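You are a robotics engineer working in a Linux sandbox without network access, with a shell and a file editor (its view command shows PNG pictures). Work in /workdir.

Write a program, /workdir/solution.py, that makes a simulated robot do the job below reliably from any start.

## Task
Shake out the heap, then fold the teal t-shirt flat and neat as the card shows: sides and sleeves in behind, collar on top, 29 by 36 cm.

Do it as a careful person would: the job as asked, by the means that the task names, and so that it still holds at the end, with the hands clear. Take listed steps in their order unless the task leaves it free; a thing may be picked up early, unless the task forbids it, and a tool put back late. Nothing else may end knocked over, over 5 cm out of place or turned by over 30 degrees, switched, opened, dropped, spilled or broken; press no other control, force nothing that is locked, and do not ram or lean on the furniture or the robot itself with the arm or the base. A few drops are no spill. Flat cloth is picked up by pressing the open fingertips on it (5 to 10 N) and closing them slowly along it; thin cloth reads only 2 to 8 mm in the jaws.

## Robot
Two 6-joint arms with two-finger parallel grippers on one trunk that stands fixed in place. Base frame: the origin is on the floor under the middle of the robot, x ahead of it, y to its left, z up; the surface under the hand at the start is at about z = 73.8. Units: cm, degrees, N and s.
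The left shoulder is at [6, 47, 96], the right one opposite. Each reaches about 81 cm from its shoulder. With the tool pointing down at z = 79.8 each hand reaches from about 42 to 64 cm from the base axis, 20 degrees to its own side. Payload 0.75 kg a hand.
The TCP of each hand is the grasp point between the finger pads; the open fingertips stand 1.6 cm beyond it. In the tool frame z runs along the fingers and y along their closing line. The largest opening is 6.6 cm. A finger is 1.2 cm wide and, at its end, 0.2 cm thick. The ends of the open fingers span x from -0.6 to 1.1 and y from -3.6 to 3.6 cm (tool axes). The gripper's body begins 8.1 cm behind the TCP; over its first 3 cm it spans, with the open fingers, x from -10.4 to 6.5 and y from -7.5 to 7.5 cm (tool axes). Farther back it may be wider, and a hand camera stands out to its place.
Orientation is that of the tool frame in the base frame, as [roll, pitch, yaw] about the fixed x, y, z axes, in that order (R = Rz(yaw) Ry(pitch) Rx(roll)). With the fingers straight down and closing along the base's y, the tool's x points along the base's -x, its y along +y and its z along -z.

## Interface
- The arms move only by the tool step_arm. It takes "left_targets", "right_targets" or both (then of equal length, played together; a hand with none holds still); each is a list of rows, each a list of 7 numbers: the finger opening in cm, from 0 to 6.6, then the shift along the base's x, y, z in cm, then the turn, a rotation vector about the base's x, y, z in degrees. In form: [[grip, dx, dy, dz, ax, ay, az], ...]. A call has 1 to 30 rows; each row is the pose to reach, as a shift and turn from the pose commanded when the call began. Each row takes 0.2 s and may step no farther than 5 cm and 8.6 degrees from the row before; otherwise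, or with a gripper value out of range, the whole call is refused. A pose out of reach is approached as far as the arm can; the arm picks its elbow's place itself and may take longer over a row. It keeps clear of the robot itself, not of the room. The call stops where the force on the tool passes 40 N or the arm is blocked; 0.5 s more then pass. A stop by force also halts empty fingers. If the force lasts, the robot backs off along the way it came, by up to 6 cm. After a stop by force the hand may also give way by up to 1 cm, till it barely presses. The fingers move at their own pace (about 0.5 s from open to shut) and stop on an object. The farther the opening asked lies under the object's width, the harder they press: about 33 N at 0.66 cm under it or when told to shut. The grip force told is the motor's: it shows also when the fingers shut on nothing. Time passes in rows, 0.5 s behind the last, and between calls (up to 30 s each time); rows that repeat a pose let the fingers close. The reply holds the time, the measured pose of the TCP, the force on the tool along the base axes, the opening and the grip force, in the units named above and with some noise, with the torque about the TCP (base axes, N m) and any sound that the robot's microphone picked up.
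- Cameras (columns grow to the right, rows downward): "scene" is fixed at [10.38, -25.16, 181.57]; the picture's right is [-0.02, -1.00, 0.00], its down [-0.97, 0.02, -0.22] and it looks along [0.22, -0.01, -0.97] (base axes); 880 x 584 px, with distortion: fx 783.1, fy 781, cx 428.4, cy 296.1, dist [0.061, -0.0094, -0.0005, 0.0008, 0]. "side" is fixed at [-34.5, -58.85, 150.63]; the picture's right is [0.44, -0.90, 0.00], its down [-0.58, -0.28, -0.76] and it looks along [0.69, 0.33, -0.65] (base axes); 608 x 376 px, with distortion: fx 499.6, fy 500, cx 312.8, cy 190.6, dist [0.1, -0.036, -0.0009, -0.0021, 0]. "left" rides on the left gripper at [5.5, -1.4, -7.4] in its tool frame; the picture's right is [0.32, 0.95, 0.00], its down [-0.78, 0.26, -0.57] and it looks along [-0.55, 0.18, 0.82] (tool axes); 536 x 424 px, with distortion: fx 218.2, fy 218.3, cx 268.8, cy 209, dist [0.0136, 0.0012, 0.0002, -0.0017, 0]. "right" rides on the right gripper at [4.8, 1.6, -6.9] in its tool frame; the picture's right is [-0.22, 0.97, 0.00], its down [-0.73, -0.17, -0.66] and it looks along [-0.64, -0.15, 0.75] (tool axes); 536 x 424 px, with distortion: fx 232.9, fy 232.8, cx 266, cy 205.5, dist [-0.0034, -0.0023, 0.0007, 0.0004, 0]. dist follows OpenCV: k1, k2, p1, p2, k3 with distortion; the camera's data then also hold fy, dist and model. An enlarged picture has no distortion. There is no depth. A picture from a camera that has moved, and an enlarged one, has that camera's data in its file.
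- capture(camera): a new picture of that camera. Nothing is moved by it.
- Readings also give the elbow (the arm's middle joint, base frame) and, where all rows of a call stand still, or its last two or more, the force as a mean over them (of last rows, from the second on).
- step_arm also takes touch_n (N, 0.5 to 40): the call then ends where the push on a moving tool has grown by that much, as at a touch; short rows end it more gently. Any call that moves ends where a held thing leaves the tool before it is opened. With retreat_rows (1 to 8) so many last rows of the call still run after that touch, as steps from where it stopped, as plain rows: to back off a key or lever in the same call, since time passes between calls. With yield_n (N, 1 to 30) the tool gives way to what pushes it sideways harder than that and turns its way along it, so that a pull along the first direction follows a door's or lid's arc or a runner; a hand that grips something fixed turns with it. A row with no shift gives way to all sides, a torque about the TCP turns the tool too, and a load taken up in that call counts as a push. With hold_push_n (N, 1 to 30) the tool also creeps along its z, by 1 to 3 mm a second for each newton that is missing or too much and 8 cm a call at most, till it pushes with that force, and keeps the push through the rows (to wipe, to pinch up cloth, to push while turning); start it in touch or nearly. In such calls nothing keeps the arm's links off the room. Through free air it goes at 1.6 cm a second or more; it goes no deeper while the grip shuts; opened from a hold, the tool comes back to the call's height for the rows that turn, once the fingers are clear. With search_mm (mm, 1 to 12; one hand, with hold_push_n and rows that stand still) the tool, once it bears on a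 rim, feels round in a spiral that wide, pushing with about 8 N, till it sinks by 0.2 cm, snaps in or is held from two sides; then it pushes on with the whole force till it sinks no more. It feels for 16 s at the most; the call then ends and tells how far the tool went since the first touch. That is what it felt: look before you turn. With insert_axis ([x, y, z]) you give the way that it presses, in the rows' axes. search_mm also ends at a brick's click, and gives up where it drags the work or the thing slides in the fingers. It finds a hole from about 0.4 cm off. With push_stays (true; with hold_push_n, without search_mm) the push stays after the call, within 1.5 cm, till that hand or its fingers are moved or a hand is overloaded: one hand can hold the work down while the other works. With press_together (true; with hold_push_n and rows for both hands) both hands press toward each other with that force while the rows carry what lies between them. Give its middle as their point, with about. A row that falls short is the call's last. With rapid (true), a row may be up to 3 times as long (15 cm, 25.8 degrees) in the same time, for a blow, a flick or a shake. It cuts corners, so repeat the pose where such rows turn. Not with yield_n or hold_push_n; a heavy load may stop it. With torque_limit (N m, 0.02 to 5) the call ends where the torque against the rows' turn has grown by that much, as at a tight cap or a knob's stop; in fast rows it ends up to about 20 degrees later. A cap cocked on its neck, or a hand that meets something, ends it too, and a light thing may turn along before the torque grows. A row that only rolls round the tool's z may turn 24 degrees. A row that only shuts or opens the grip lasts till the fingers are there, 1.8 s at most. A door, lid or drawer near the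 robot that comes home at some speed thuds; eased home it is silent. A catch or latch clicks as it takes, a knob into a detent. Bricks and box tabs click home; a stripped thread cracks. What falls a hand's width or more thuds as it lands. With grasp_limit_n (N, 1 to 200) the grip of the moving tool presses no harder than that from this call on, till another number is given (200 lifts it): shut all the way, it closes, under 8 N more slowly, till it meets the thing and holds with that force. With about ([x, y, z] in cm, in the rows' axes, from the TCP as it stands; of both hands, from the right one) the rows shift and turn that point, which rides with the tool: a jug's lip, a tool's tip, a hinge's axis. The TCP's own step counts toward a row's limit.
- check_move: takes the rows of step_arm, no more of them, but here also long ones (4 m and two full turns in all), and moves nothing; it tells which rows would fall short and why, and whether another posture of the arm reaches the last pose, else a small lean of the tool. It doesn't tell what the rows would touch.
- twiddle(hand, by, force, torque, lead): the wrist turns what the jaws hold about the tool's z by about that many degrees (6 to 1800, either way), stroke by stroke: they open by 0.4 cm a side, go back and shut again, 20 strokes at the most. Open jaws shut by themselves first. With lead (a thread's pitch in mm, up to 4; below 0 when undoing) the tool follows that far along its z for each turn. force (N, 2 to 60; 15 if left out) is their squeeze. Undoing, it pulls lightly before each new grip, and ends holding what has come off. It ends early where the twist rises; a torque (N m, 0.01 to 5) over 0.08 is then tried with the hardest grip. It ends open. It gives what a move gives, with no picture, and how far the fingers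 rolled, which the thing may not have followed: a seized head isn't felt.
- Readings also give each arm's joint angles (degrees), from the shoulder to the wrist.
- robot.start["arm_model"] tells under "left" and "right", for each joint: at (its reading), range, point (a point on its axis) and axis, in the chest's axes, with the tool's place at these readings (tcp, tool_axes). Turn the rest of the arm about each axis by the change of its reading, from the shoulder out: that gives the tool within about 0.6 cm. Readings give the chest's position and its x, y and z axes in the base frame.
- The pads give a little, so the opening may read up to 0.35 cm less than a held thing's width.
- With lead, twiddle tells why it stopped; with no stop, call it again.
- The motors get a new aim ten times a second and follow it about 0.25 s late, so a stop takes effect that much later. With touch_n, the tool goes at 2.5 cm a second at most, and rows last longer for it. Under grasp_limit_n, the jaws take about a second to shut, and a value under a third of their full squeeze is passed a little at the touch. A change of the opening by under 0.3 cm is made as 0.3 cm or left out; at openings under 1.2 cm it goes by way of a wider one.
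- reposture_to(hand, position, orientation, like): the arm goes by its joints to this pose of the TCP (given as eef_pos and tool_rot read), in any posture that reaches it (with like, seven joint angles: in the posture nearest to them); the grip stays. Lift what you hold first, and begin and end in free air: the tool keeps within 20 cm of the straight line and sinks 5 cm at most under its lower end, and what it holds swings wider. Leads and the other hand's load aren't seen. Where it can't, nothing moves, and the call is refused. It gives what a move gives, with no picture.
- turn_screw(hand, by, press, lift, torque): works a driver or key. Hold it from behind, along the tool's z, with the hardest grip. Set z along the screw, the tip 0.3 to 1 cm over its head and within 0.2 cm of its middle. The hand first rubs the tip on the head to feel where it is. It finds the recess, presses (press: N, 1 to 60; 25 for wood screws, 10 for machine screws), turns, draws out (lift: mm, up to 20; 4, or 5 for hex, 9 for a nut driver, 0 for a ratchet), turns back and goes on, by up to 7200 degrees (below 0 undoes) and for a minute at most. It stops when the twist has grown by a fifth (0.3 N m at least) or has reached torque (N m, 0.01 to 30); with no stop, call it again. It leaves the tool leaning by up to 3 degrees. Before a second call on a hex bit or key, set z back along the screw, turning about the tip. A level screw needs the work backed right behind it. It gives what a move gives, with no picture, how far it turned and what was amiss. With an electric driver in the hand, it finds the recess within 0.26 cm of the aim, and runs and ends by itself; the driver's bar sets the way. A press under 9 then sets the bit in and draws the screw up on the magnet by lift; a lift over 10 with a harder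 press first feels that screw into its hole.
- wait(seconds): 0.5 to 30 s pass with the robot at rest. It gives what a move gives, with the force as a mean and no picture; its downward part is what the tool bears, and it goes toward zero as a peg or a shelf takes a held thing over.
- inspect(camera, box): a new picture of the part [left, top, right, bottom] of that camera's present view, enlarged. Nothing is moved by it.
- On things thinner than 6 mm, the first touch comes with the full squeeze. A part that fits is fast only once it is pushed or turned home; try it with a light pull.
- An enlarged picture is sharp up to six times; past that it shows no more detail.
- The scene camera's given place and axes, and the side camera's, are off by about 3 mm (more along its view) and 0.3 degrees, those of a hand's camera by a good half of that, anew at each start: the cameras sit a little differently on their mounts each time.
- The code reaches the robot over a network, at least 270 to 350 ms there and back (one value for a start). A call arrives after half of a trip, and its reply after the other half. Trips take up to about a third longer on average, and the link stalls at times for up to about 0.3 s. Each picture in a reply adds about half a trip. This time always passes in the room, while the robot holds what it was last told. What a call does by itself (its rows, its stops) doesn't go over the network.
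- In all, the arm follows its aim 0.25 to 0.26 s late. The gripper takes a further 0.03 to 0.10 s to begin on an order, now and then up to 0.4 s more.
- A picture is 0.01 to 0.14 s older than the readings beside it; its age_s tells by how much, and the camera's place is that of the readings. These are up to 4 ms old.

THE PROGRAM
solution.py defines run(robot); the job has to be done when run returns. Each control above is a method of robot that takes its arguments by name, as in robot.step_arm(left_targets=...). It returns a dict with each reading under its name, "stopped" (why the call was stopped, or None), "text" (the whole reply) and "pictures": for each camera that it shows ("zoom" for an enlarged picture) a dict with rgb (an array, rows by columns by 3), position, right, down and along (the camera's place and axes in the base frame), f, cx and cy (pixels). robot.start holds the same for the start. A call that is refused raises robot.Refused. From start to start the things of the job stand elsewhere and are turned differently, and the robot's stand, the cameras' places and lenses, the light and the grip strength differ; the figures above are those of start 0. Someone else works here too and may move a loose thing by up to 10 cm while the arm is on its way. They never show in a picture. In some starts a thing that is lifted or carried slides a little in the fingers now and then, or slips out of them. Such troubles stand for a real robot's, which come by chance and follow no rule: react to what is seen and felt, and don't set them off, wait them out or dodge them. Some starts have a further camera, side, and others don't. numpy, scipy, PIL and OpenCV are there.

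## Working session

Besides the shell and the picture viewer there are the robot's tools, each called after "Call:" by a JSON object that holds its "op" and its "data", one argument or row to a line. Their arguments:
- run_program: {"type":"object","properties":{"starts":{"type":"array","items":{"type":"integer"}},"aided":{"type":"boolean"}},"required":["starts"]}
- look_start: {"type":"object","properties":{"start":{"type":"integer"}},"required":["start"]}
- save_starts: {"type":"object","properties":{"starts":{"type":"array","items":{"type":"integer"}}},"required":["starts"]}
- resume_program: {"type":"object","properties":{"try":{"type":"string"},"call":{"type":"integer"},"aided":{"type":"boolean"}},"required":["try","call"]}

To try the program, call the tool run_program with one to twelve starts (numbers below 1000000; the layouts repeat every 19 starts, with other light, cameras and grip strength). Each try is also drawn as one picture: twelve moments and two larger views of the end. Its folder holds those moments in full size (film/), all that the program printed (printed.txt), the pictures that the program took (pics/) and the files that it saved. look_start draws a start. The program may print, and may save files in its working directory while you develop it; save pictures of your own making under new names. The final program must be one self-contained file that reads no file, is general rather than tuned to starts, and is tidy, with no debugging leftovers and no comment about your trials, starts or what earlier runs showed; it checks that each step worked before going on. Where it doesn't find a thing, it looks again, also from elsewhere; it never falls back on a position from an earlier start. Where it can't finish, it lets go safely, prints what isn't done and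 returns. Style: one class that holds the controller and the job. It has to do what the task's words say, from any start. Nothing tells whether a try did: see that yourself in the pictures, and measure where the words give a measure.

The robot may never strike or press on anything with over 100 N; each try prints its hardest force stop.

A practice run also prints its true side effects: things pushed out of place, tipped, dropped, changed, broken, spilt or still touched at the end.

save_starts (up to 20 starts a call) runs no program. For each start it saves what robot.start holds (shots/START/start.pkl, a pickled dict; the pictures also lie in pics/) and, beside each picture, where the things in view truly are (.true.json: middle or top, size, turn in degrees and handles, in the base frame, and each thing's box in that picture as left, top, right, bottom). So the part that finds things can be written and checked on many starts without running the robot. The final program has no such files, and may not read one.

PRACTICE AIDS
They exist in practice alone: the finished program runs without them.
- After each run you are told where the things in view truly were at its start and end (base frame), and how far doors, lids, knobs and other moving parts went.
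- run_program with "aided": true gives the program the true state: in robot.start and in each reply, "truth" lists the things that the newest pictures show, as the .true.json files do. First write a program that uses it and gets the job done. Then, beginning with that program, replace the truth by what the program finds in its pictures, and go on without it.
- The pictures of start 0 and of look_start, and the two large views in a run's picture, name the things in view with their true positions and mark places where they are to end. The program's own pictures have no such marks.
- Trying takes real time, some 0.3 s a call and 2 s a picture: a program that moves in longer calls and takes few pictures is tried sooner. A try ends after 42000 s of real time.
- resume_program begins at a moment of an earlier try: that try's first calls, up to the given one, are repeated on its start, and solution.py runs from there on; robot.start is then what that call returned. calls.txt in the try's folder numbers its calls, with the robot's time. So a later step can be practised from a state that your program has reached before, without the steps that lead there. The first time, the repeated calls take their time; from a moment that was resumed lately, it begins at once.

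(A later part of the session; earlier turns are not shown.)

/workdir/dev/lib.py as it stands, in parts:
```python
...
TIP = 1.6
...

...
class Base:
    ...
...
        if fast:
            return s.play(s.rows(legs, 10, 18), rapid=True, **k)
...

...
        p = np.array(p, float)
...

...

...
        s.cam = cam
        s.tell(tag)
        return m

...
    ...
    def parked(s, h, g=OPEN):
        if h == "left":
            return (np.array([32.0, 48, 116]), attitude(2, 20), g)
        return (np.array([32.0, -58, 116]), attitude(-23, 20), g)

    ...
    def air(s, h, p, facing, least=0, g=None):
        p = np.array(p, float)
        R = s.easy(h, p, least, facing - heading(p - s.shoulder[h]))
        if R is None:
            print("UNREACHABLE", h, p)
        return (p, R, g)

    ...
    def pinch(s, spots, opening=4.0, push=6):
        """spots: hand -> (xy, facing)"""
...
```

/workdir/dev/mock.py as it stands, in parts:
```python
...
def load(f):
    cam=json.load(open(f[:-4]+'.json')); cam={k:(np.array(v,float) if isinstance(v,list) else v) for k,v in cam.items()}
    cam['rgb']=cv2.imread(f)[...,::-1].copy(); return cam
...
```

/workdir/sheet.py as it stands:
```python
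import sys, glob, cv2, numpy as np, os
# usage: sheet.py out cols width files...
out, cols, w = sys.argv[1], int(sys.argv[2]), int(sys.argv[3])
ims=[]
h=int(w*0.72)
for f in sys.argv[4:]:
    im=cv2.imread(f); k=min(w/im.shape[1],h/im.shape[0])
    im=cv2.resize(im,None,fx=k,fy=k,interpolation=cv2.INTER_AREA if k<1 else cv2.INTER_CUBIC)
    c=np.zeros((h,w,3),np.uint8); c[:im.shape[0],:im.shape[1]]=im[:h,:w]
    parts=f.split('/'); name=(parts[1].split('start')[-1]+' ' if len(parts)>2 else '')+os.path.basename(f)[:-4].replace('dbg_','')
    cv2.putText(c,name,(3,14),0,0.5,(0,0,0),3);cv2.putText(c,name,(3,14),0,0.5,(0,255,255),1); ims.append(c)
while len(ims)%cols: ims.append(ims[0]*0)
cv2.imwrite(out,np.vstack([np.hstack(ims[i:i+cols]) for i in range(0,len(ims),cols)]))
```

View /workdir/view/a.png

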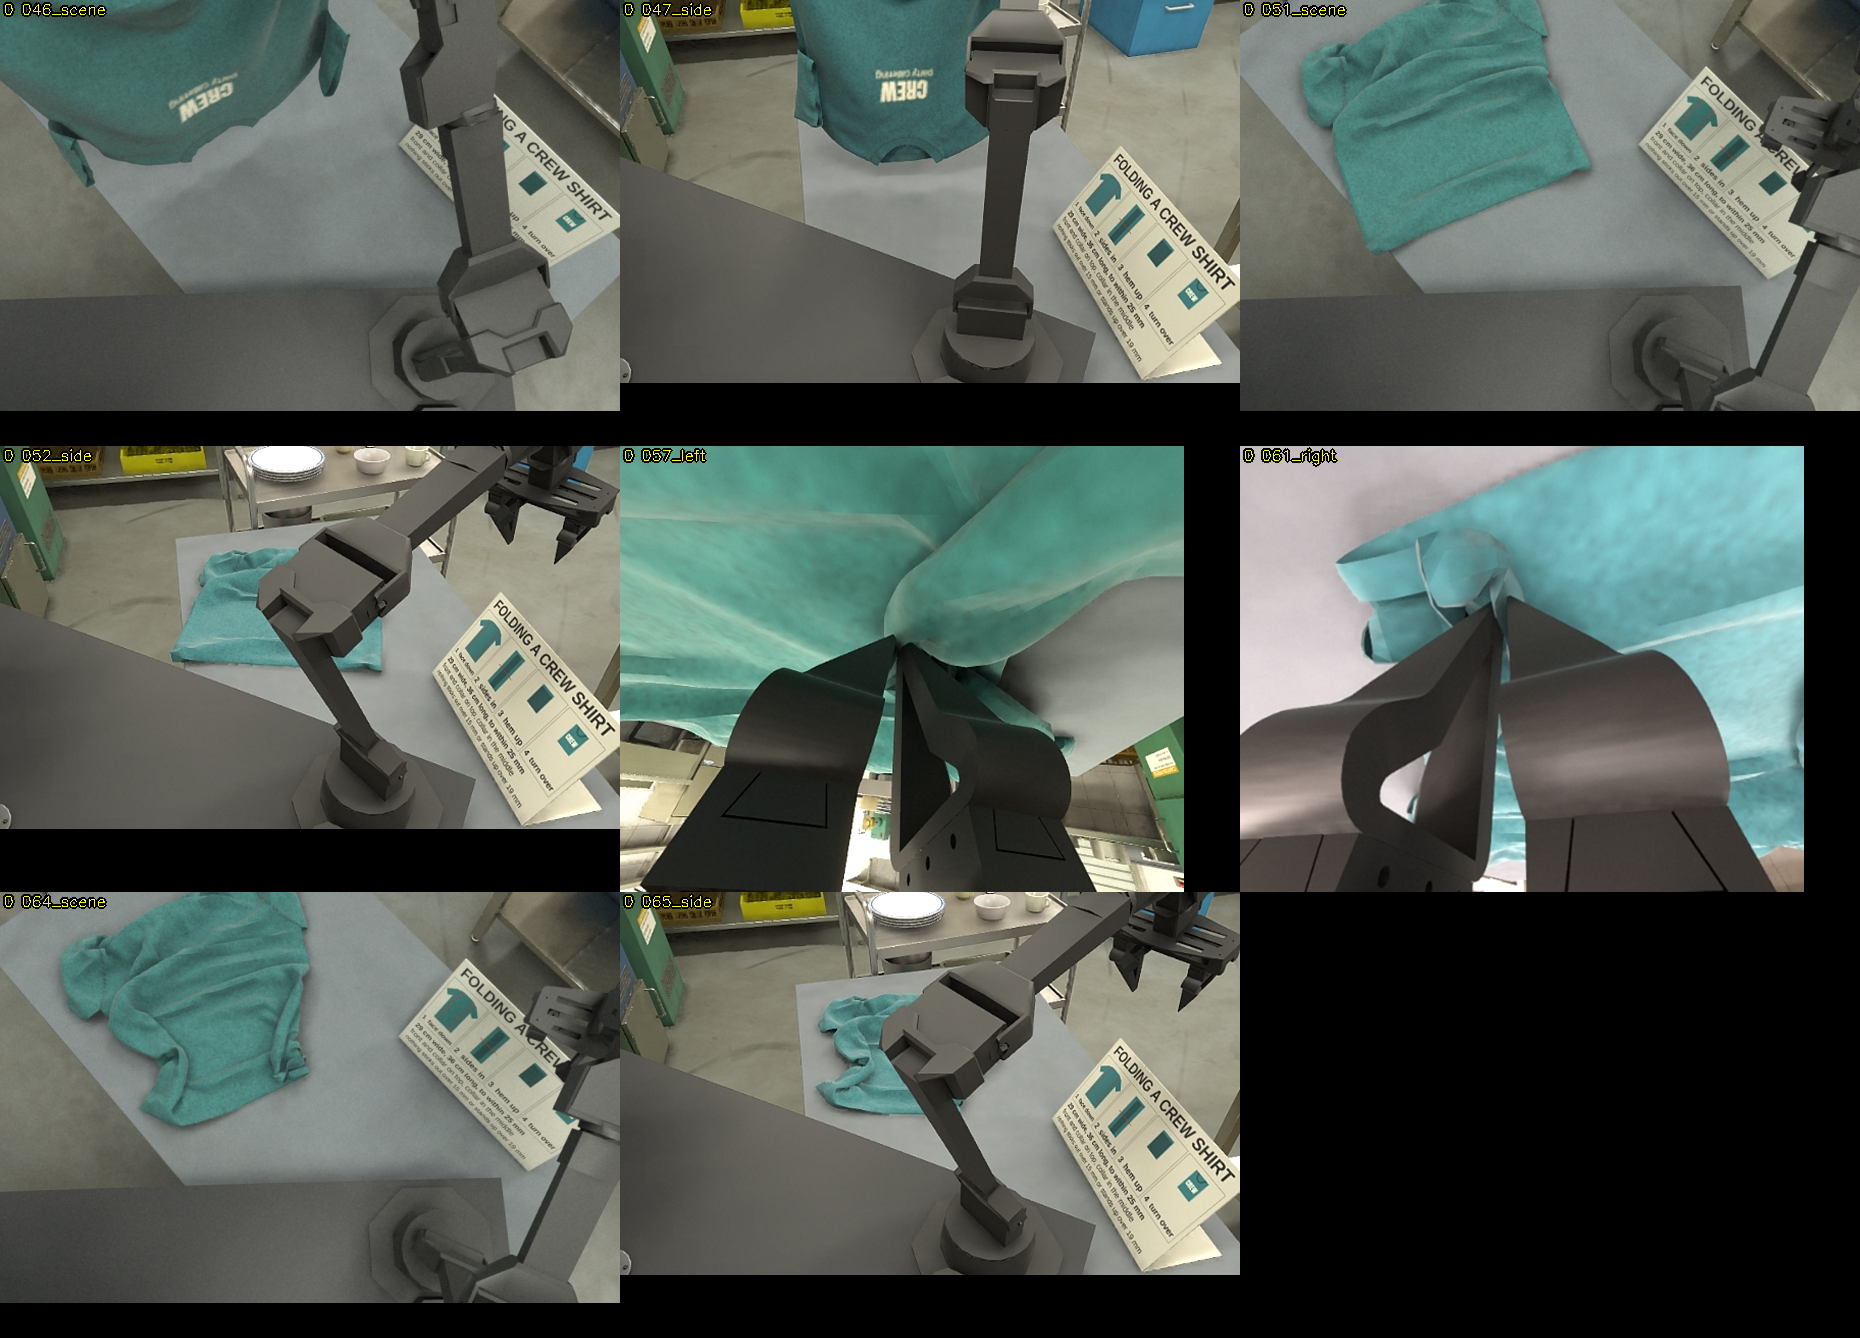

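```bash
cd /workdir; cat > dev/search.py <<'E'
import sys; sys.path.insert(0,'dev')
from lib import *
T=pickle.load(open('dev/tables.pkl','rb'))
L=np.array([6,47.]);Rr=np.array([6,-47.])
TH,CX,CY=np.meshgrid(np.arange(40,141,2.5),np.arange(35,75,1.),np.arange(-30,20,1.),indexing='ij')
C=np.stack([CX,CY],-1); D=np.stack([np.cos(np.radians(TH)),np.sin(np.radians(TH))],-1); N=np.stack([D[...,1],-D[...,0]],-1)
for i,t in T.items():
    if not t['card']: continue
    c=t['card']
    def cardd(P):
        q=P-c['centre'][:2]; a=np.abs(q@along(c['yaw']))-18; b=np.abs(q@along(c['yaw']+90))-7.15
        return np.where((a>0)&(b>0),np.hypot(a,b),np.maximum(a,b))
    def tab(P): return (P-[20,0])@along(t['a']-90)-t['v0']
    out=[]
    for sg in (1,-1): # 1: collar left
        P=lambda a,b: C+sg*(a-32)*D+b*N
        hs,ss=(Rr,L) if sg==1 else (L,Rr)
        dist=lambda p,s: np.linalg.norm(p-s,axis=-1)
        near=[tab(P(2,-21.5))-2,tab(P(57,-20))-2,P(2,-21.5)[...,0]-23,P(57,-20)[...,0]-23,cardd(P(2,-21.5))-6,cardd(P(57,-20))-6,cardd(P(2,-7))-6,cardd(P(57,-8))-6,71-dist(P(2,-7),hs),71-dist(P(57,-8),ss)]
        body=[cardd(P(a,b)) for a,b in [(0,x) for x in range(-23,15,4)]+[(64,x) for x in (-9,0,9)]+[(62,14.5),(62,-14.5),(59,-22),(54,-30),(50,-37)]+[(a,-23) for a in range(0,45,5)]]
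        far=[71-dist(P(2,7.5),hs),71-dist(P(57,8.5),ss),74-dist(P(2,14.5),hs),74-dist(P(57,14.5),ss),cardd(P(2,7))-6,cardd(P(57,8))-6]
        for name,m in (('all',near+body+far),):
            m=np.min(m,0); k=np.unravel_index(m.argmax(),m.shape)
            out.append('%s %s margin %.1f th %.0f c %s'%('collarL' if sg==1 else 'collarR',name,m[k],TH[k],C[k]))
    print(i,t['a'],t['v0'],c['centre'][:2],c['yaw'],' | '.join(out))
E
python3 dev/search.py
```

```text
0 38.5 0.5 [37.9, -62.9] -141.0 collarL all margin -0.3 th 95 c [ 60. -12.] | collarR all margin -1.0 th 92 c [ 59. -18.]
2 45.5 0.25 [38.1, -54.3] -147.0 collarL all margin -0.6 th 92 c [62. -6.] | collarR all margin -1.2 th 92 c [ 63. -10.]
3 43.5 -1.0 [36.0, -61.6] -149.0 collarL all margin 1.1 th 95 c [ 58. -11.] | collarR all margin 0.5 th 95 c [ 61. -14.]
5 49.0 -0.75 [36.3, -55.1] -136.0 collarL all margin 0.1 th 90 c [61. -3.] | collarR all margin -0.7 th 88 c [60. -9.]
6 41.5 -4.5 [35.0, -49.8] -118.0 collarL all margin -1.8 th 90 c [64.  2.] | collarR all margin -2.1 th 90 c [64. -4.]
8 40.0 -1.0 [32.0, -56.7] -118.0 collarL all margin -1.4 th 118 c [ 54. -17.] | collarR all margin -1.5 th 95 c [ 64. -12.]
9 46.0 -2.5 [32.5, -56.7] -112.0 collarL all margin 0.4 th 92 c [62. -3.] | collarR all margin 0.2 th 92 c [62. -9.]
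11 42.5 -1.5 [30.9, -59.3] -139.0 collarL all margin -0.1 th 88 c [ 56. -11.] | collarR all margin -0.4 th 95 c [ 62. -12.]
16 43.5 -0.25 [43.4, -54.9] -156.0 collarL all margin -0.9 th 88 c [58. -9.] | collarR all margin -1.3 th 90 c [ 60. -13.]
17 50.0 -3.0 [37.4, -53.2] -144.0 collarL all margin 1.3 th 92 c [60. -2.] | collarR all margin 0.5 th 90 c [61. -6.]
```

```bash
cd /workdir; cat >> dev/lib.py <<'E'

    def release(s, hands=HANDS, opening=4.0):
        s.go({h: (None, None, opening) for h in hands}, {**{h: (s.p[h] - 6 * s.R[h].apply([0, 0, 1.0]) + [0, 0, 3],) for h in hands}, "step": 5},
             {h: s.at(h, [*(s.p[h][:2] + 0.2 * (s.shoulder[h] - s.p[h])[:2]), max(108, s.p[h][2] + 3)]) for h in hands}, {h: s.parked(h) for h in hands}, fast=True)
E
cat > dev/e5.py <<'E'

def lay_leg(s, held, o, th, beta, tension=3.0, back=0.0, lift=0.0, least=0, **k):
    """held: hand -> (a,b); o: hem-to-collar middle; th heading toward left"""
    A, B = along(th), along(th - 90)
    leg = dict(k)
    for h, (a, b) in held.items():
        L = max(b - beta, 0)
        xy = o + a * A + (beta + tension * np.arcsinh(L / tension) - back) * B
        leg[h] = s.air(h, [*xy, s.table + TIP + np.hypot(L, tension) - tension + lift], th - 180 if h == "left" else th, least)
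    return leg

def run(robot):
    s = Base(robot)
    T = s.table
    s.survey()
    HR, HL, SL, SR = [np.array(c[:2]) for c in s.truth["own_corners"]]
    s.pinch({"left": (SL + [1.5, 0], -60), "right": (HL + [1.5, -2], 10)})
    s.go({"left": s.air("left", [62, 24, 100], -70), "right": s.air("right", [35, -8, 95], 45)}, {"left": s.air("left", [52, 18, 130], -80, 30), "right": s.air("right", [38, -25, 120], 75, 30)}, fast=True)
    held = {"left": (18, 36), "right": (-30.5, 24)}
    o, th = np.array([63, -13.]), 97
    s.go(lay_leg(s, held, o, th, -37, back=-8, lift=4, least=75), lay_leg(s, held, o, th, -37, back=-8, lift=-4, least=75), lay_leg(s, held, o, th, -37, back=-8, lift=5, least=75), {"rows": 3}, fast=True)
    s.survey("hang"); s.shot("side")
    s.go(lay_leg(s, held, o, th, -37, back=10, lift=5, least=70), lay_leg(s, held, o, th, -36, back=4, least=70), lay_leg(s, held, o, th, -20, least=50), lay_leg(s, held, o, th, -5, 2.5, least=45), lay_leg(s, held, o, th, 4, 1.2, least=45), lay_leg(s, held, o, th, 9, 0.2, least=40))
    s.survey("down"); s.shot("side")
    s.release()
    m = s.survey("laid"); s.draw("laid", m); s.shot("side")
E
cat dev/lib.py dev/e5.py > solution.py; python3 dev/mock.py 004_start0 | cut -c1-190
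```

```text
#1 capture real 0/0 
   TRUTH  [[40.8, -38.0, 74.0], [37.6, 7.4, 74.4], [66.9, 24.0, 73.9], [71.9, -38.7, 74.8]] neck [60.6, -5.1, 75.0] open 0 top 0
#2 step_arm real 0/0 t=3.1 | l [67.98, 24.73, 77.66] err [ 0. -0.  0.] F [0.5, -0.7, -0.6] w 4.00 gf 0.0 | r [38.72, 5.33, 77.85] err [ 0. -0. -0.] F [-0.7, 0.5, -0.2] w 4.00 gf 0.1
#3 step_arm real 0/0 t=6.1 | l [67.98, 24.73, 75.96] err [ 0. -0.  0.] F [0.5, -0.7, -0.6] w 0.30 gf 0.0 | r [38.72, 5.33, 76.15] err [ 0. -0. -0.] F [-0.7, 0.5, -0.2] w 0.30 gf 0.1
#4 step_arm real 0/0 t=8.4 | l [52.0, 18.0, 130.6] err [0.  0.  0.6] F [0.5, -0.7, -0.6] w 0.30 gf 0.0 | r [38.0, -25.0, 120.6] err [0.  0.  0.6] F [-0.7, 0.5, -0.2] w 0.30 gf 0.1
UNREACHABLE left [ 43.59187836   2.75215916 150.46161783]
   MOCK short left 3 [ 43.6   2.8 150.1] None
   MOCK short left 6 [ 43.6   2.8 151.1] None
   MOCK short left 7 [ 43.6   2.8 151.1] None
   MOCK short left 8 [ 43.6   2.8 151.1] None
   MOCK short left 9 [ 43.6   2.8 151.1] None
#5 step_arm real 0/0 t=11.2 | l [43.59, 2.75, 151.06] err [-0.  -0.   0.6] F [0.5, -0.7, -0.6] w 0.30 gf 0.0 | r [48.97, -45.45, 139.07] err [0.  0.  0.6] F [-0.7, 0.5, -0.2] w 0.30 gf 0.1
#6 capture real 0/0 
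   TRUTH hang [[40.8, -38.0, 74.0], [37.6, 7.4, 74.4], [66.9, 24.0, 73.9], [71.9, -38.7, 74.8]] neck [60.6, -5.1, 75.0] open 0 top 0
#7 capture real 0/0 
   MOCK short left 0 [ 40.    2.3 151.1] None
   MOCK short left 1 [ 36.4   1.9 151.1] None
   MOCK short left 2 [ 32.9   1.4 151.1] None
#8 step_arm real 0/0 t=16.7 | l [70.85, 6.1, 102.8] err [-0.   0.   0.6] F [0.5, -0.7, -0.6] w 0.30 gf 0.0 | r [76.65, -42.05, 90.8] err [0.  0.  0.6] F [-0.7, 0.5, -0.2] w 0.30 gf 0.1
#9 capture real 0/0 
   TRUTH down [[40.8, -38.0, 74.0], [37.6, 7.4, 74.4], [66.9, 24.0, 73.9], [71.9, -38.7, 74.8]] neck [60.6, -5.1, 75.0] open 0 top 0
#10 capture real 0/0 
#11 step_arm real 0/0 t=20.3 | l [32.0, 48.0, 116.6] err [0.  0.  0.6] F [0.5, -0.7, -0.6] w 6.60 gf 0.0 | r [32.01, -58.0, 116.6] err [0.  0.  0.6] F [-0.7, 0.5, -0.2] w 6.60 gf 0.1
#12 capture real 0/0 
   TRUTH laid [[40.8, -38.0, 74.0], [37.6, 7.4, 74.4], [66.9, 24.0, 73.9], [71.9, -38.7, 74.8]] neck [60.6, -5.1, 75.0] open 0 top 0
#13 capture real 0/0 
```

```bash
cd /workdir; sed -i 's/back=-8/back=1/g; s/np.array(\[63, -13.\]), 97/np.array([63, -11.]), 99/' dev/e5.py; cat dev/lib.py dev/e5.py > solution.py; python3 dev/mock.py 004_start0 | grep -v '^#' | cut -c1-100
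```

```text
   TRUTH  [[40.8, -38.0, 74.0], [37.6, 7.4, 74.4], [66.9, 24.0, 73.9], [71.9, -38.7, 74.8]] neck [60
   TRUTH hang [[40.8, -38.0, 74.0], [37.6, 7.4, 74.4], [66.9, 24.0, 73.9], [71.9, -38.7, 74.8]] neck
   TRUTH down [[40.8, -38.0, 74.0], [37.6, 7.4, 74.4], [66.9, 24.0, 73.9], [71.9, -38.7, 74.8]] neck
   TRUTH laid [[40.8, -38.0, 74.0], [37.6, 7.4, 74.4], [66.9, 24.0, 73.9], [71.9, -38.7, 74.8]] neck
```

Call:
{"op": "resume_program", "data": {
  "try": "004_start0",
  "call": 28,
  "aided": true
}}

```text
start 0: the program ran to its end; ended at 89 s after 13 calls; force stops 0; side effects: none; picture: runs/006_start0/film.png
truly, at the start (base frame, cm): teal t-shirt middle [35.5, -13.3, 78.2], its own corners (two of the hem, then the upper outer ends) [[42.1, -20.0, 74.2], [33.3, -13.7, 74.0], [50.2, -11.4, 75.0], [35.3, -22.4, 74.0]], the middle of its top edge [30.8, -2.9, 74.3], 12% lying open; folding card middle [37.9, -62.9, 83.7], turned -141.0 degrees
truly, at the end (base frame, cm): teal t-shirt middle [67.4, -11.1, 75.4], its own corners (two of the hem, then the upper outer ends) [[51.6, -41.8, 74.5], [76.3, -36.0, 74.6], [69.1, 9.9, 74.0], [47.2, -10.6, 74.0]], the middle of its top edge [77.4, -3.9, 74.0], 43% lying open; folding card middle [37.9, -62.9, 83.7], turned -141.0 degrees
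#1 capture real 1/1
   TRUTH  [[40.8, -38.0, 74.0], [37.6, 7.4, 74.4], [66.9, 24.0, 73.9], [71.9, -38.7, 74.8]] neck [60.6, -5.1, 75.0] open 0.57 top 78.8
#2 step_arm real 3/5 t=65.4 | l [67.2, 25.16, 77.21] err [-0.8  0.4 -0.4] F [-1.4, 0.0, 1.1] w 4.05 gf 0.1 | r [38.21, 5.18, 77.7] err [-0.5 -0.2 -0.2] F [-0.1, 0.7, 1.5] w 3.95 gf 0.0 stops so far: 1, the hardest at 40 N
#3 step_arm real 40/45 t=70.0 | l [68.79, 25.01, 75.96] err [0.8 0.3 0. ] F [-3.0, 2.6, 7.4] w 0.38 gf 32.5 | r [38.9, 5.5, 75.73] err [ 0.2  0.2 -0.4] F [-3.5, -4.5, 8.3] w 0.35 gf 22.4 stops so far: 1, the hardest at 40 N
#4 step_arm real 17/61 t=71.7 | l [60.83, 24.24, 81.99] err [  8.8   6.2 -48. ] F [-0.8, 0.7, -0.7] w 0.35 gf 33.4 | r [35.99, -4.76, 88.95] err [ -2.   20.2 -31. ] F [-2.6, -1.5, -0.5] w 0.35 gf 22.0 STOPPED stopped in row 4 (left hand): the arm was blocked; the commanded pose is now the measured one stops so far: 2, the hardest at 40 N stopped in row 4 (left hand): the arm was blocked; the commanded pose is now the measured one
#5 step_arm real 38/99 t=75.6 | l [35.55, 1.65, 151.58] err [ 1.4 -1.   1.1] F [-1.5, 3.7, -4.0] w 0.35 gf 32.9 | r [41.93, -44.67, 138.65] err [0.7 0.7 0.2] F [-1.9, -0.2, -2.9] w 0.30 gf 20.5 stops so far: 2, the hardest at 40 N
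#6 capture real 5/104
   TRUTH hang [[41.1, -45.1, 95.2], [43.5, -44.3, 138.2], [37.4, 0.0, 151.1], [40.6, -12.7, 86.8]] neck [46.6, -9.5, 123.2] open 0.1 top 153.2
#7 capture real 6/110
#8 step_arm real 51/161 t=81.9 | l [70.78, 8.22, 103.5] err [ 0.6 -0.1  1.3] F [0.2, -0.7, 0.2] w 0.35 gf 33.0 | r [78.06, -38.76, 89.71] err [ 0.4  0.8 -0.5] F [-4.9, -0.2, 0.4] w 0.23 gf 32.9 stops so far: 2, the hardest at 40 N
#9 capture real 4/165
   TRUTH down [[51.5, -41.8, 74.5], [79.3, -38.7, 88.6], [72.5, 7.8, 101.9], [47.2, -10.6, 74.0]] neck [77.3, -3.9, 74.0] open 0.38 top 103.8
#10 capture real 5/170
#11 step_arm real 21/191 t=87.5 | l [33.39, 48.7, 117.26] err [1.4 0.7 1.3] F [1.2, 0.8, 1.5] w 6.55 gf 0.1 | r [32.96, -57.81, 116.16] err [1.  0.2 0.2] F [0.9, 0.6, 1.8] w 6.60 gf 0.1 stops so far: 2, the hardest at 40 N
#12 capture real 1/192
   TRUTH laid [[51.6, -41.8, 74.5], [76.3, -36.0, 74.6], [69.1, 9.9, 74.0], [47.2, -10.6, 74.0]] neck [77.4, -3.9, 74.0] open 0.43 top 80.0
#13 capture real 1/193
```

```bash
cd /workdir; d=$(ls -d runs/* | tail -1); echo $d; python3 sheet.py view/a.png 3 620 $(ls $d/pics/*.png | tail -6)
```

```text
runs/006_start0
```

View /workdir/view/a.png

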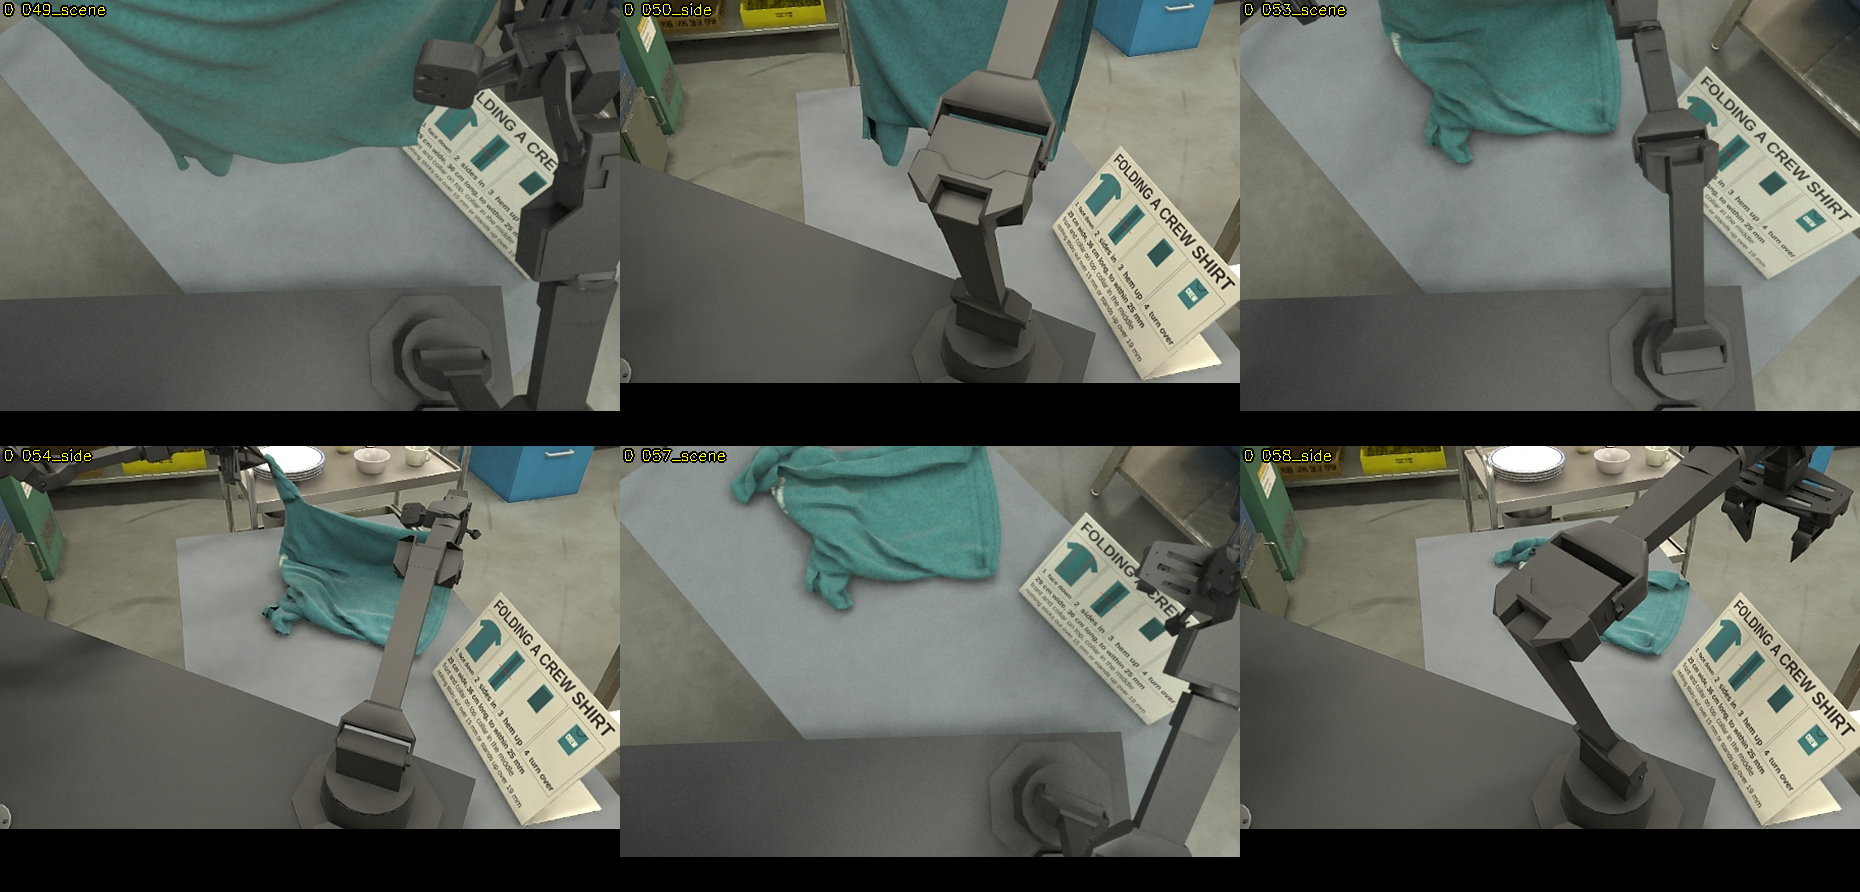

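```bash
cd /workdir; ls -la; ls dev; cat dev/lib.py
```

```text
total 60
drwxr-xr-x  8 agent agent  4096 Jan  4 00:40 .
drwxr-xr-x 22 root  root   4096 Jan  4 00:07 ..
drwxr-xr-x  2 agent agent  4096 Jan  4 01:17 dev
-rw-r--r--  1 agent agent   920 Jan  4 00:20 geo.py
-rw-r--r--  1 agent agent  1019 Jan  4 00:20 mont.py
drwxr-xr-x  2 agent agent  4096 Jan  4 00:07 pics
drwxr-xr-x 10 agent agent  4096 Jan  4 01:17 runs
-rw-r--r--  1 agent agent   781 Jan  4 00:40 sheet.py
drwxr-xr-x 21 agent agent  4096 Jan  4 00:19 shots
-rw-r--r--  1 agent agent 13351 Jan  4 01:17 solution.py
drwxr-xr-x  3 agent agent  4096 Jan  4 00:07 start0
drwxr-xr-x  2 agent agent  4096 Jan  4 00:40 view
cardrect.py
e2.py
e3.py
e4.py
e5.py
lib.py
mock.py
search.py
tab.py
tables.pkl
import time, pickle
import cv2
import numpy as np
from scipy.spatial.transform import Rotation as Rot

HANDS = ("left", "right")
OTHER = {"left": "right", "right": "left"}
OPEN = 6.6
TIP = 1.6
DOWN = Rot.from_euler("xyz", [180, 0, 180], degrees=True)
X1, Y1, PPC, MAPW, MAPH = 125.0, 70.0, 4, 680, 520


def unit(v):
    v = np.asarray(v, float)
    return v / max(np.linalg.norm(v), 1e-9)

def heading(v):
    return float(np.degrees(np.arctan2(v[1], v[0])))

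def along(deg):
    return np.array([np.cos(np.radians(deg)), np.sin(np.radians(deg))])

def wrap(a, period=360.0):
    return (a + period / 2) % period - period / 2

def attitude(azimuth, tilt=0.0, spin=0.0):
    """fingers lean by tilt toward azimuth; spin turns them about their own axis (ccw from above)"""
    return Rot.from_euler("ZYZ", [azimuth, -tilt, spin], degrees=True) * DOWN

def project(cam, P):
    d = np.asarray(P, float) - cam["position"]
    z = d @ cam["along"]
    x, y = d @ cam["right"] / np.maximum(z, 1e-3), d @ cam["down"] / np.maximum(z, 1e-3)
    r2 = x * x + y * y
    k1, k2, p1, p2, k3 = cam["dist"] if cam.get("dist") is not None else np.zeros(5)
    bad = (z < 1) | (r2 > 2.8) | (1 + 3 * k1 * r2 + 5 * k2 * r2 ** 2 < 0.2)
    s = 1 + r2 * (k1 + r2 * (k2 + r2 * k3))
    x, y = x * s + 2 * p1 * x * y + p2 * (r2 + 2 * x * x), y * s + p1 * (r2 + 2 * y * y) + 2 * p2 * x * y
    u = np.stack([cam["cx"] + cam["f"] * x, cam["cy"] + (cam.get("fy") or cam["f"]) * y], -1)
    u[bad] = -1e4
    return u

def rays(cam, px):
    K = np.array([[cam["f"], 0, cam["cx"]], [0, cam.get("fy") or cam["f"], cam["cy"]], [0, 0, 1.0]])
    n = cv2.undistortPoints(np.asarray(px, float).reshape(-1, 1, 2), K, cam.get("dist")).reshape(-1, 2)
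    return n[:, :1] * cam["right"] + n[:, 1:] * cam["down"] + cam["along"]

def to_world(px):
    px = np.asarray(px, float)
    return np.stack([X1 - px[..., 1] / PPC, Y1 - px[..., 0] / PPC], -1)

def to_map(xy):
    xy = np.asarray(xy, float)
    return np.stack([(Y1 - xy[..., 1]) * PPC, (X1 - xy[..., 0]) * PPC], -1)

GRID = to_world(np.stack(np.meshgrid(np.arange(MAPW), np.arange(MAPH)), -1))

def top_view(cam, z, img):
    u = project(cam, np.dstack([GRID, np.full(GRID.shape[:2], z)])).astype(np.float32)
    return cv2.remap(img, u[..., 0], u[..., 1], cv2.INTER_LINEAR)

def teal(rgb):
    c = cv2.GaussianBlur(rgb.astype(np.float32), (0, 0), 0.8) + 4
    r, g, b = c[..., 0], c[..., 1], c[..., 2]
    return ((r < 0.74 * g) & (b > 0.68 * g) & (b < 1.4 * g) & (g > 22)).astype(np.uint8)

def largest(mask):
    n, lab, st, _ = cv2.connectedComponentsWithStats(mask)
    if n < 2:
        return mask * 0
    return (lab == 1 + np.argmax(st[1:, 4])).astype(np.uint8)


class Base:
    def __init__(s, robot):
        s.robot = robot
        s.last = robot.start
        s.truth = None
        s.shoulder = {"left": np.array([6, 47, 96.0]), "right": np.array([6, -47, 96.0])}
        s.p, s.R, s.g = {}, {}, {}
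        s.t0 = time.time()
        s.n = 0
        s.note(robot.start)
        if 'left_eef_pos' not in s.last:
            s.call('wait', seconds=0.5)
        for h in HANDS:
            s.resync(h)
            s.g[h] = 0 if s.last[h + "_gripper_width"] < 1.5 else min(OPEN, s.last[h + "_gripper_width"])
        s.table = 73.8

    def note(s, r):
        for t in r.get("truth") or []:
            if "shirt" in t["name"]:
                s.truth = t

    def resync(s, h):
        s.p[h] = np.array(s.last[h + "_eef_pos"])
        s.R[h] = Rot.from_euler("xyz", s.last[h + "_tool_rot"], degrees=True)

    def call(s, name, **k):
        t = time.time()
        r = getattr(s.robot, name)(**k)
        s.n += 1
        s.note(r)
        msg = "#%d %s real %.0f/%.0f" % (s.n, name, time.time() - t, time.time() - s.t0)
        if "left_eef_pos" in r:
            s.last = r
            msg += " t=%.1f" % r["clock"]
            for h in HANDS:
                if h + "_targets" in k:
                    msg += " | %s %s err %s F %s w %.2f gf %.1f" % (h[0], r[h + "_eef_pos"], np.round(r[h + "_eef_pos"] - s.p[h], 1), r[h + "_force"], r[h + "_gripper_width"], r[h + "_grip_force"])
        if r.get("stopped"):
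            msg += " STOPPED " + str(r["stopped"])
        extra = [l for l in r["text"].split("\n") if not l.startswith(("left", "right", "chest", "clock", "taken"))]
        print(msg, *extra)
        return r

    def tell(s, tag=""):
        if s.truth:
            print("   TRUTH", tag, s.truth["own_corners"], "neck", s.truth["neck"], "open", s.truth["lies_open"], "top", s.truth["top_z"])

    def joints(s, h, p, R):
        z = R.apply([0, 0, 1.0])
        w = np.asarray(p) - 20.0 * z - s.shoulder[h]
        az, r, d = heading(w), np.hypot(w[0], w[1]), np.linalg.norm(w)
        if not 12 < d < 60.3:
            return None
        a, b = 30.59, 30.0
        bend = np.degrees(np.arccos((d * d - a * a - b * b) / (2 * a * b)))
        upper = np.degrees(np.arctan2(r, w[2]) - np.arccos((d * d + a * a - b * b) / (2 * a * d)))
        fore = Rot.from_euler("ZY", [az, upper + bend], degrees=True)
        m = (fore.inv() * R).as_matrix()
        j5, j6, j7 = np.degrees([np.arctan2(m[1, 2], m[0, 2]), np.arccos(np.clip(m[2, 2], -1, 1)), np.arctan2(m[2, 1], -m[2, 0])])
        return np.array([az, upper - 11.3, bend + 11.3, j5, j6, j7])

    def reaches(s, h, p, R, elbow=28):
        q = s.joints(h, p, R)
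        return q is not None and -95 < q[1] < 68.5 and elbow < q[2] < 165 and abs(q[3]) < 100 and 12 < q[4] < 120 and abs(q[5]) < 168

    def easy(s, h, p, least=0, spin=0):
        az = heading(np.asarray(p) - s.shoulder[h])
        for elbow in (42, 28):
            for tilt in range(least, 135 if p[2] > 85 else 41, 2):
                if s.reaches(h, p, attitude(az, tilt, spin), elbow):
                    return attitude(az, tilt, spin)
        return None

    def play(s, tracks, **k):
        """tracks: hand -> list of (p,R,g), one a row"""
        n = max(len(t) for t in tracks.values())
        for i in range(0, n, 30):
            args = dict(k)
            for h, t in tracks.items():
                part = (t + [t[-1]] * (n - len(t)))[i:i + 30]
                args[h + "_targets"] = [[float(g), *map(float, p - s.p[h]), *map(float, (R * s.R[h].inv()).as_rotvec(degrees=True))] for p, R, g in part]
                s.p[h], s.R[h], s.g[h] = part[-1]
            r = s.call("step_arm", **args)
            if r["stopped"]:
                for h in tracks:
                    s.resync(h)
                return False
        return True

    def rows(s, legs, step=4.5, turn=7.5):
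        """legs: list of dict hand->(p,R,g) (None keeps), optional 'step','rows'"""
        hands = [h for h in HANDS if any(h in l for l in legs)]
        cur = {h: (s.p[h], s.R[h], s.g[h]) for h in hands}
        tracks = {h: [] for h in hands}
        for leg in legs:
            goal = {}
            for h in hands:
                w = tuple(leg.get(h, ())) + (None,) * 3
                goal[h] = tuple(c if v is None else v for c, v in zip(cur[h], w))
            n = leg.get("rows", 1)
            for h in hands:
                n = max(n, np.linalg.norm(goal[h][0] - cur[h][0]) / leg.get("step", step), np.degrees((goal[h][1] * cur[h][1].inv()).magnitude()) / turn)
            n = int(np.ceil(n))
            for h in hands:
                (p0, R0, g0), (p1, R1, g1) = cur[h], goal[h]
                v = (R1 * R0.inv()).as_rotvec()
                tracks[h] += [(p0 + (np.asarray(p1, float) - p0) * i / n, Rot.from_rotvec(v * i / n) * R0, g0 + (g1 - g0) * i / n if i < n else g1) for i in range(1, n + 1)]
                cur[h] = tracks[h][-1]
        return tracks

    def go(s, *legs, fast=False, **k):
        if fast:
            return s.play(s.rows(legs, 10, 18), rapid=True, **k)
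        return s.play(s.rows(legs), **k)

    def at(s, h, p, least=0, spin=0, g=None):
        p = np.array(p, float)
        return (p, s.easy(h, p, least, spin), g)

    def shot(s, camera):
        r = s.call("capture", camera=camera)
        return r["pictures"][camera]

    def survey(s, tag=""):
        cam = s.shot("scene")
        m = largest((top_view(cam, s.table + 0.4, teal(cam["rgb"]) * 255) > 127).astype(np.uint8))
        s.top = top_view(cam, s.table + 0.4, cam["rgb"])
        s.cam = cam
        s.tell(tag)
        return m

    def draw(s, tag, mask=None, pts=()):
        im = s.top[..., ::-1].copy()
        if mask is not None:
            cv2.drawContours(im, cv2.findContours(mask, cv2.RETR_LIST, cv2.CHAIN_APPROX_NONE)[0], -1, (0, 255, 255), 1)
        for p in pts:
            cv2.circle(im, tuple(int(v) for v in to_map(p[:2])), 4, (0, 0, 255), 1)
        if s.truth:
            for name, p in zip("HHSSN", s.truth["own_corners"] + [s.truth["neck"]]):
                c = s.cam["position"]; p = np.array(p); p = c + (p - c) * (s.table - c[2]) / (p[2] - c[2])
                q = tuple(int(v) for v in to_map(p[:2]))
                cv2.circle(im, q, 2, (255, 0, 255), -1); cv2.putText(im, name, q, 0, 0.4, (255, 0, 255), 1)
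        cv2.imwrite("dbg_%03d_%s.png" % (s.n, tag), im)

    def zoom(s, xy, r=25):
        u = project(s.cam, np.array([[*xy[:2], s.table]]))[0]
        k = r * s.cam["f"] / np.linalg.norm(s.cam["position"] - [*xy[:2], s.table])
        u = np.clip(u, [1.5 * k, k], [880 - 1.5 * k, 584 - k])
        return s.call("inspect", camera="scene", box=[int(u[0] - 1.5 * k), int(u[1] - k), int(u[0] + 1.5 * k), int(u[1] + k)])

    def parked(s, h, g=OPEN):
        if h == "left":
            return (np.array([32.0, 48, 116]), attitude(2, 20), g)
        return (np.array([32.0, -58, 116]), attitude(-23, 20), g)

    def facing_for(s, h, xy, close):
        az = heading(np.asarray(xy)[:2] - s.shoulder[h][:2])
        return az + wrap(close - 90 - az, 180)

    def air(s, h, p, facing, least=0, g=None):
        p = np.array(p, float)
        R = s.easy(h, p, least, facing - heading(p - s.shoulder[h]))
        if R is None:
            print("UNREACHABLE", h, p)
        return (p, R, g)

    def level(s, h, xy, facing, height=0.0, g=None, least=0):
        """fingertips at xy, height over the table, closing line level"""
        tip = np.array([xy[0], xy[1], s.table + height])
        az = heading(tip - s.shoulder[h])
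        for k in np.linspace(0, 1, 11):
            for elbow in (40, 26):
                for tilt in range(least, 41, 2):
                    R = attitude(facing + k * (az - facing), tilt)
                    p = tip - TIP * R.apply([0, 0, 1.0])
                    if s.reaches(h, p - [0, 0, 1.0], R, elbow):
                        return (p, R, g)
        print("UNREACHABLE level", h, xy)
        return (p, R, g)

    def pinch(s, spots, opening=4.0, push=6):
        """spots: hand -> (xy, facing)"""
        goal = {h: s.level(h, xy, f) for h, (xy, f) in spots.items()}
        s.go({h: (p + [0, 0, 12], R, opening) for h, (p, R, _) in goal.items()}, {**{h: (p + [0, 0, 2.5], R) for h, (p, R, _) in goal.items()}, "step": 4}, fast=True)
        for h in goal:
            s.resync(h)
        s.go({**{h: (p + [0, 0, 0.8], R) for h, (p, R, _) in goal.items()}, "rows": 2}, {"rows": 4}, {**{h: (None, None, 1.0) for h in goal}, "rows": 4}, {h: (None, None, 0) for h in goal}, hold_push_n=push)
        for h in goal:
            s.resync(h)
            s.p[h] = s.p[h] - [0, 0, 0.6]

    def release(s, hands=HANDS, opening=4.0):
        s.go({h: (None, None, opening) for h in hands}, {**{h: (s.p[h] - 6 * s.R[h].apply([0, 0, 1.0]) + [0, 0, 3],) for h in hands}, "step": 5},
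             {h: s.at(h, [*(s.p[h][:2] + 0.2 * (s.shoulder[h] - s.p[h])[:2]), max(108, s.p[h][2] + 3)]) for h in hands}, {h: s.parked(h) for h in hands}, fast=True)
```

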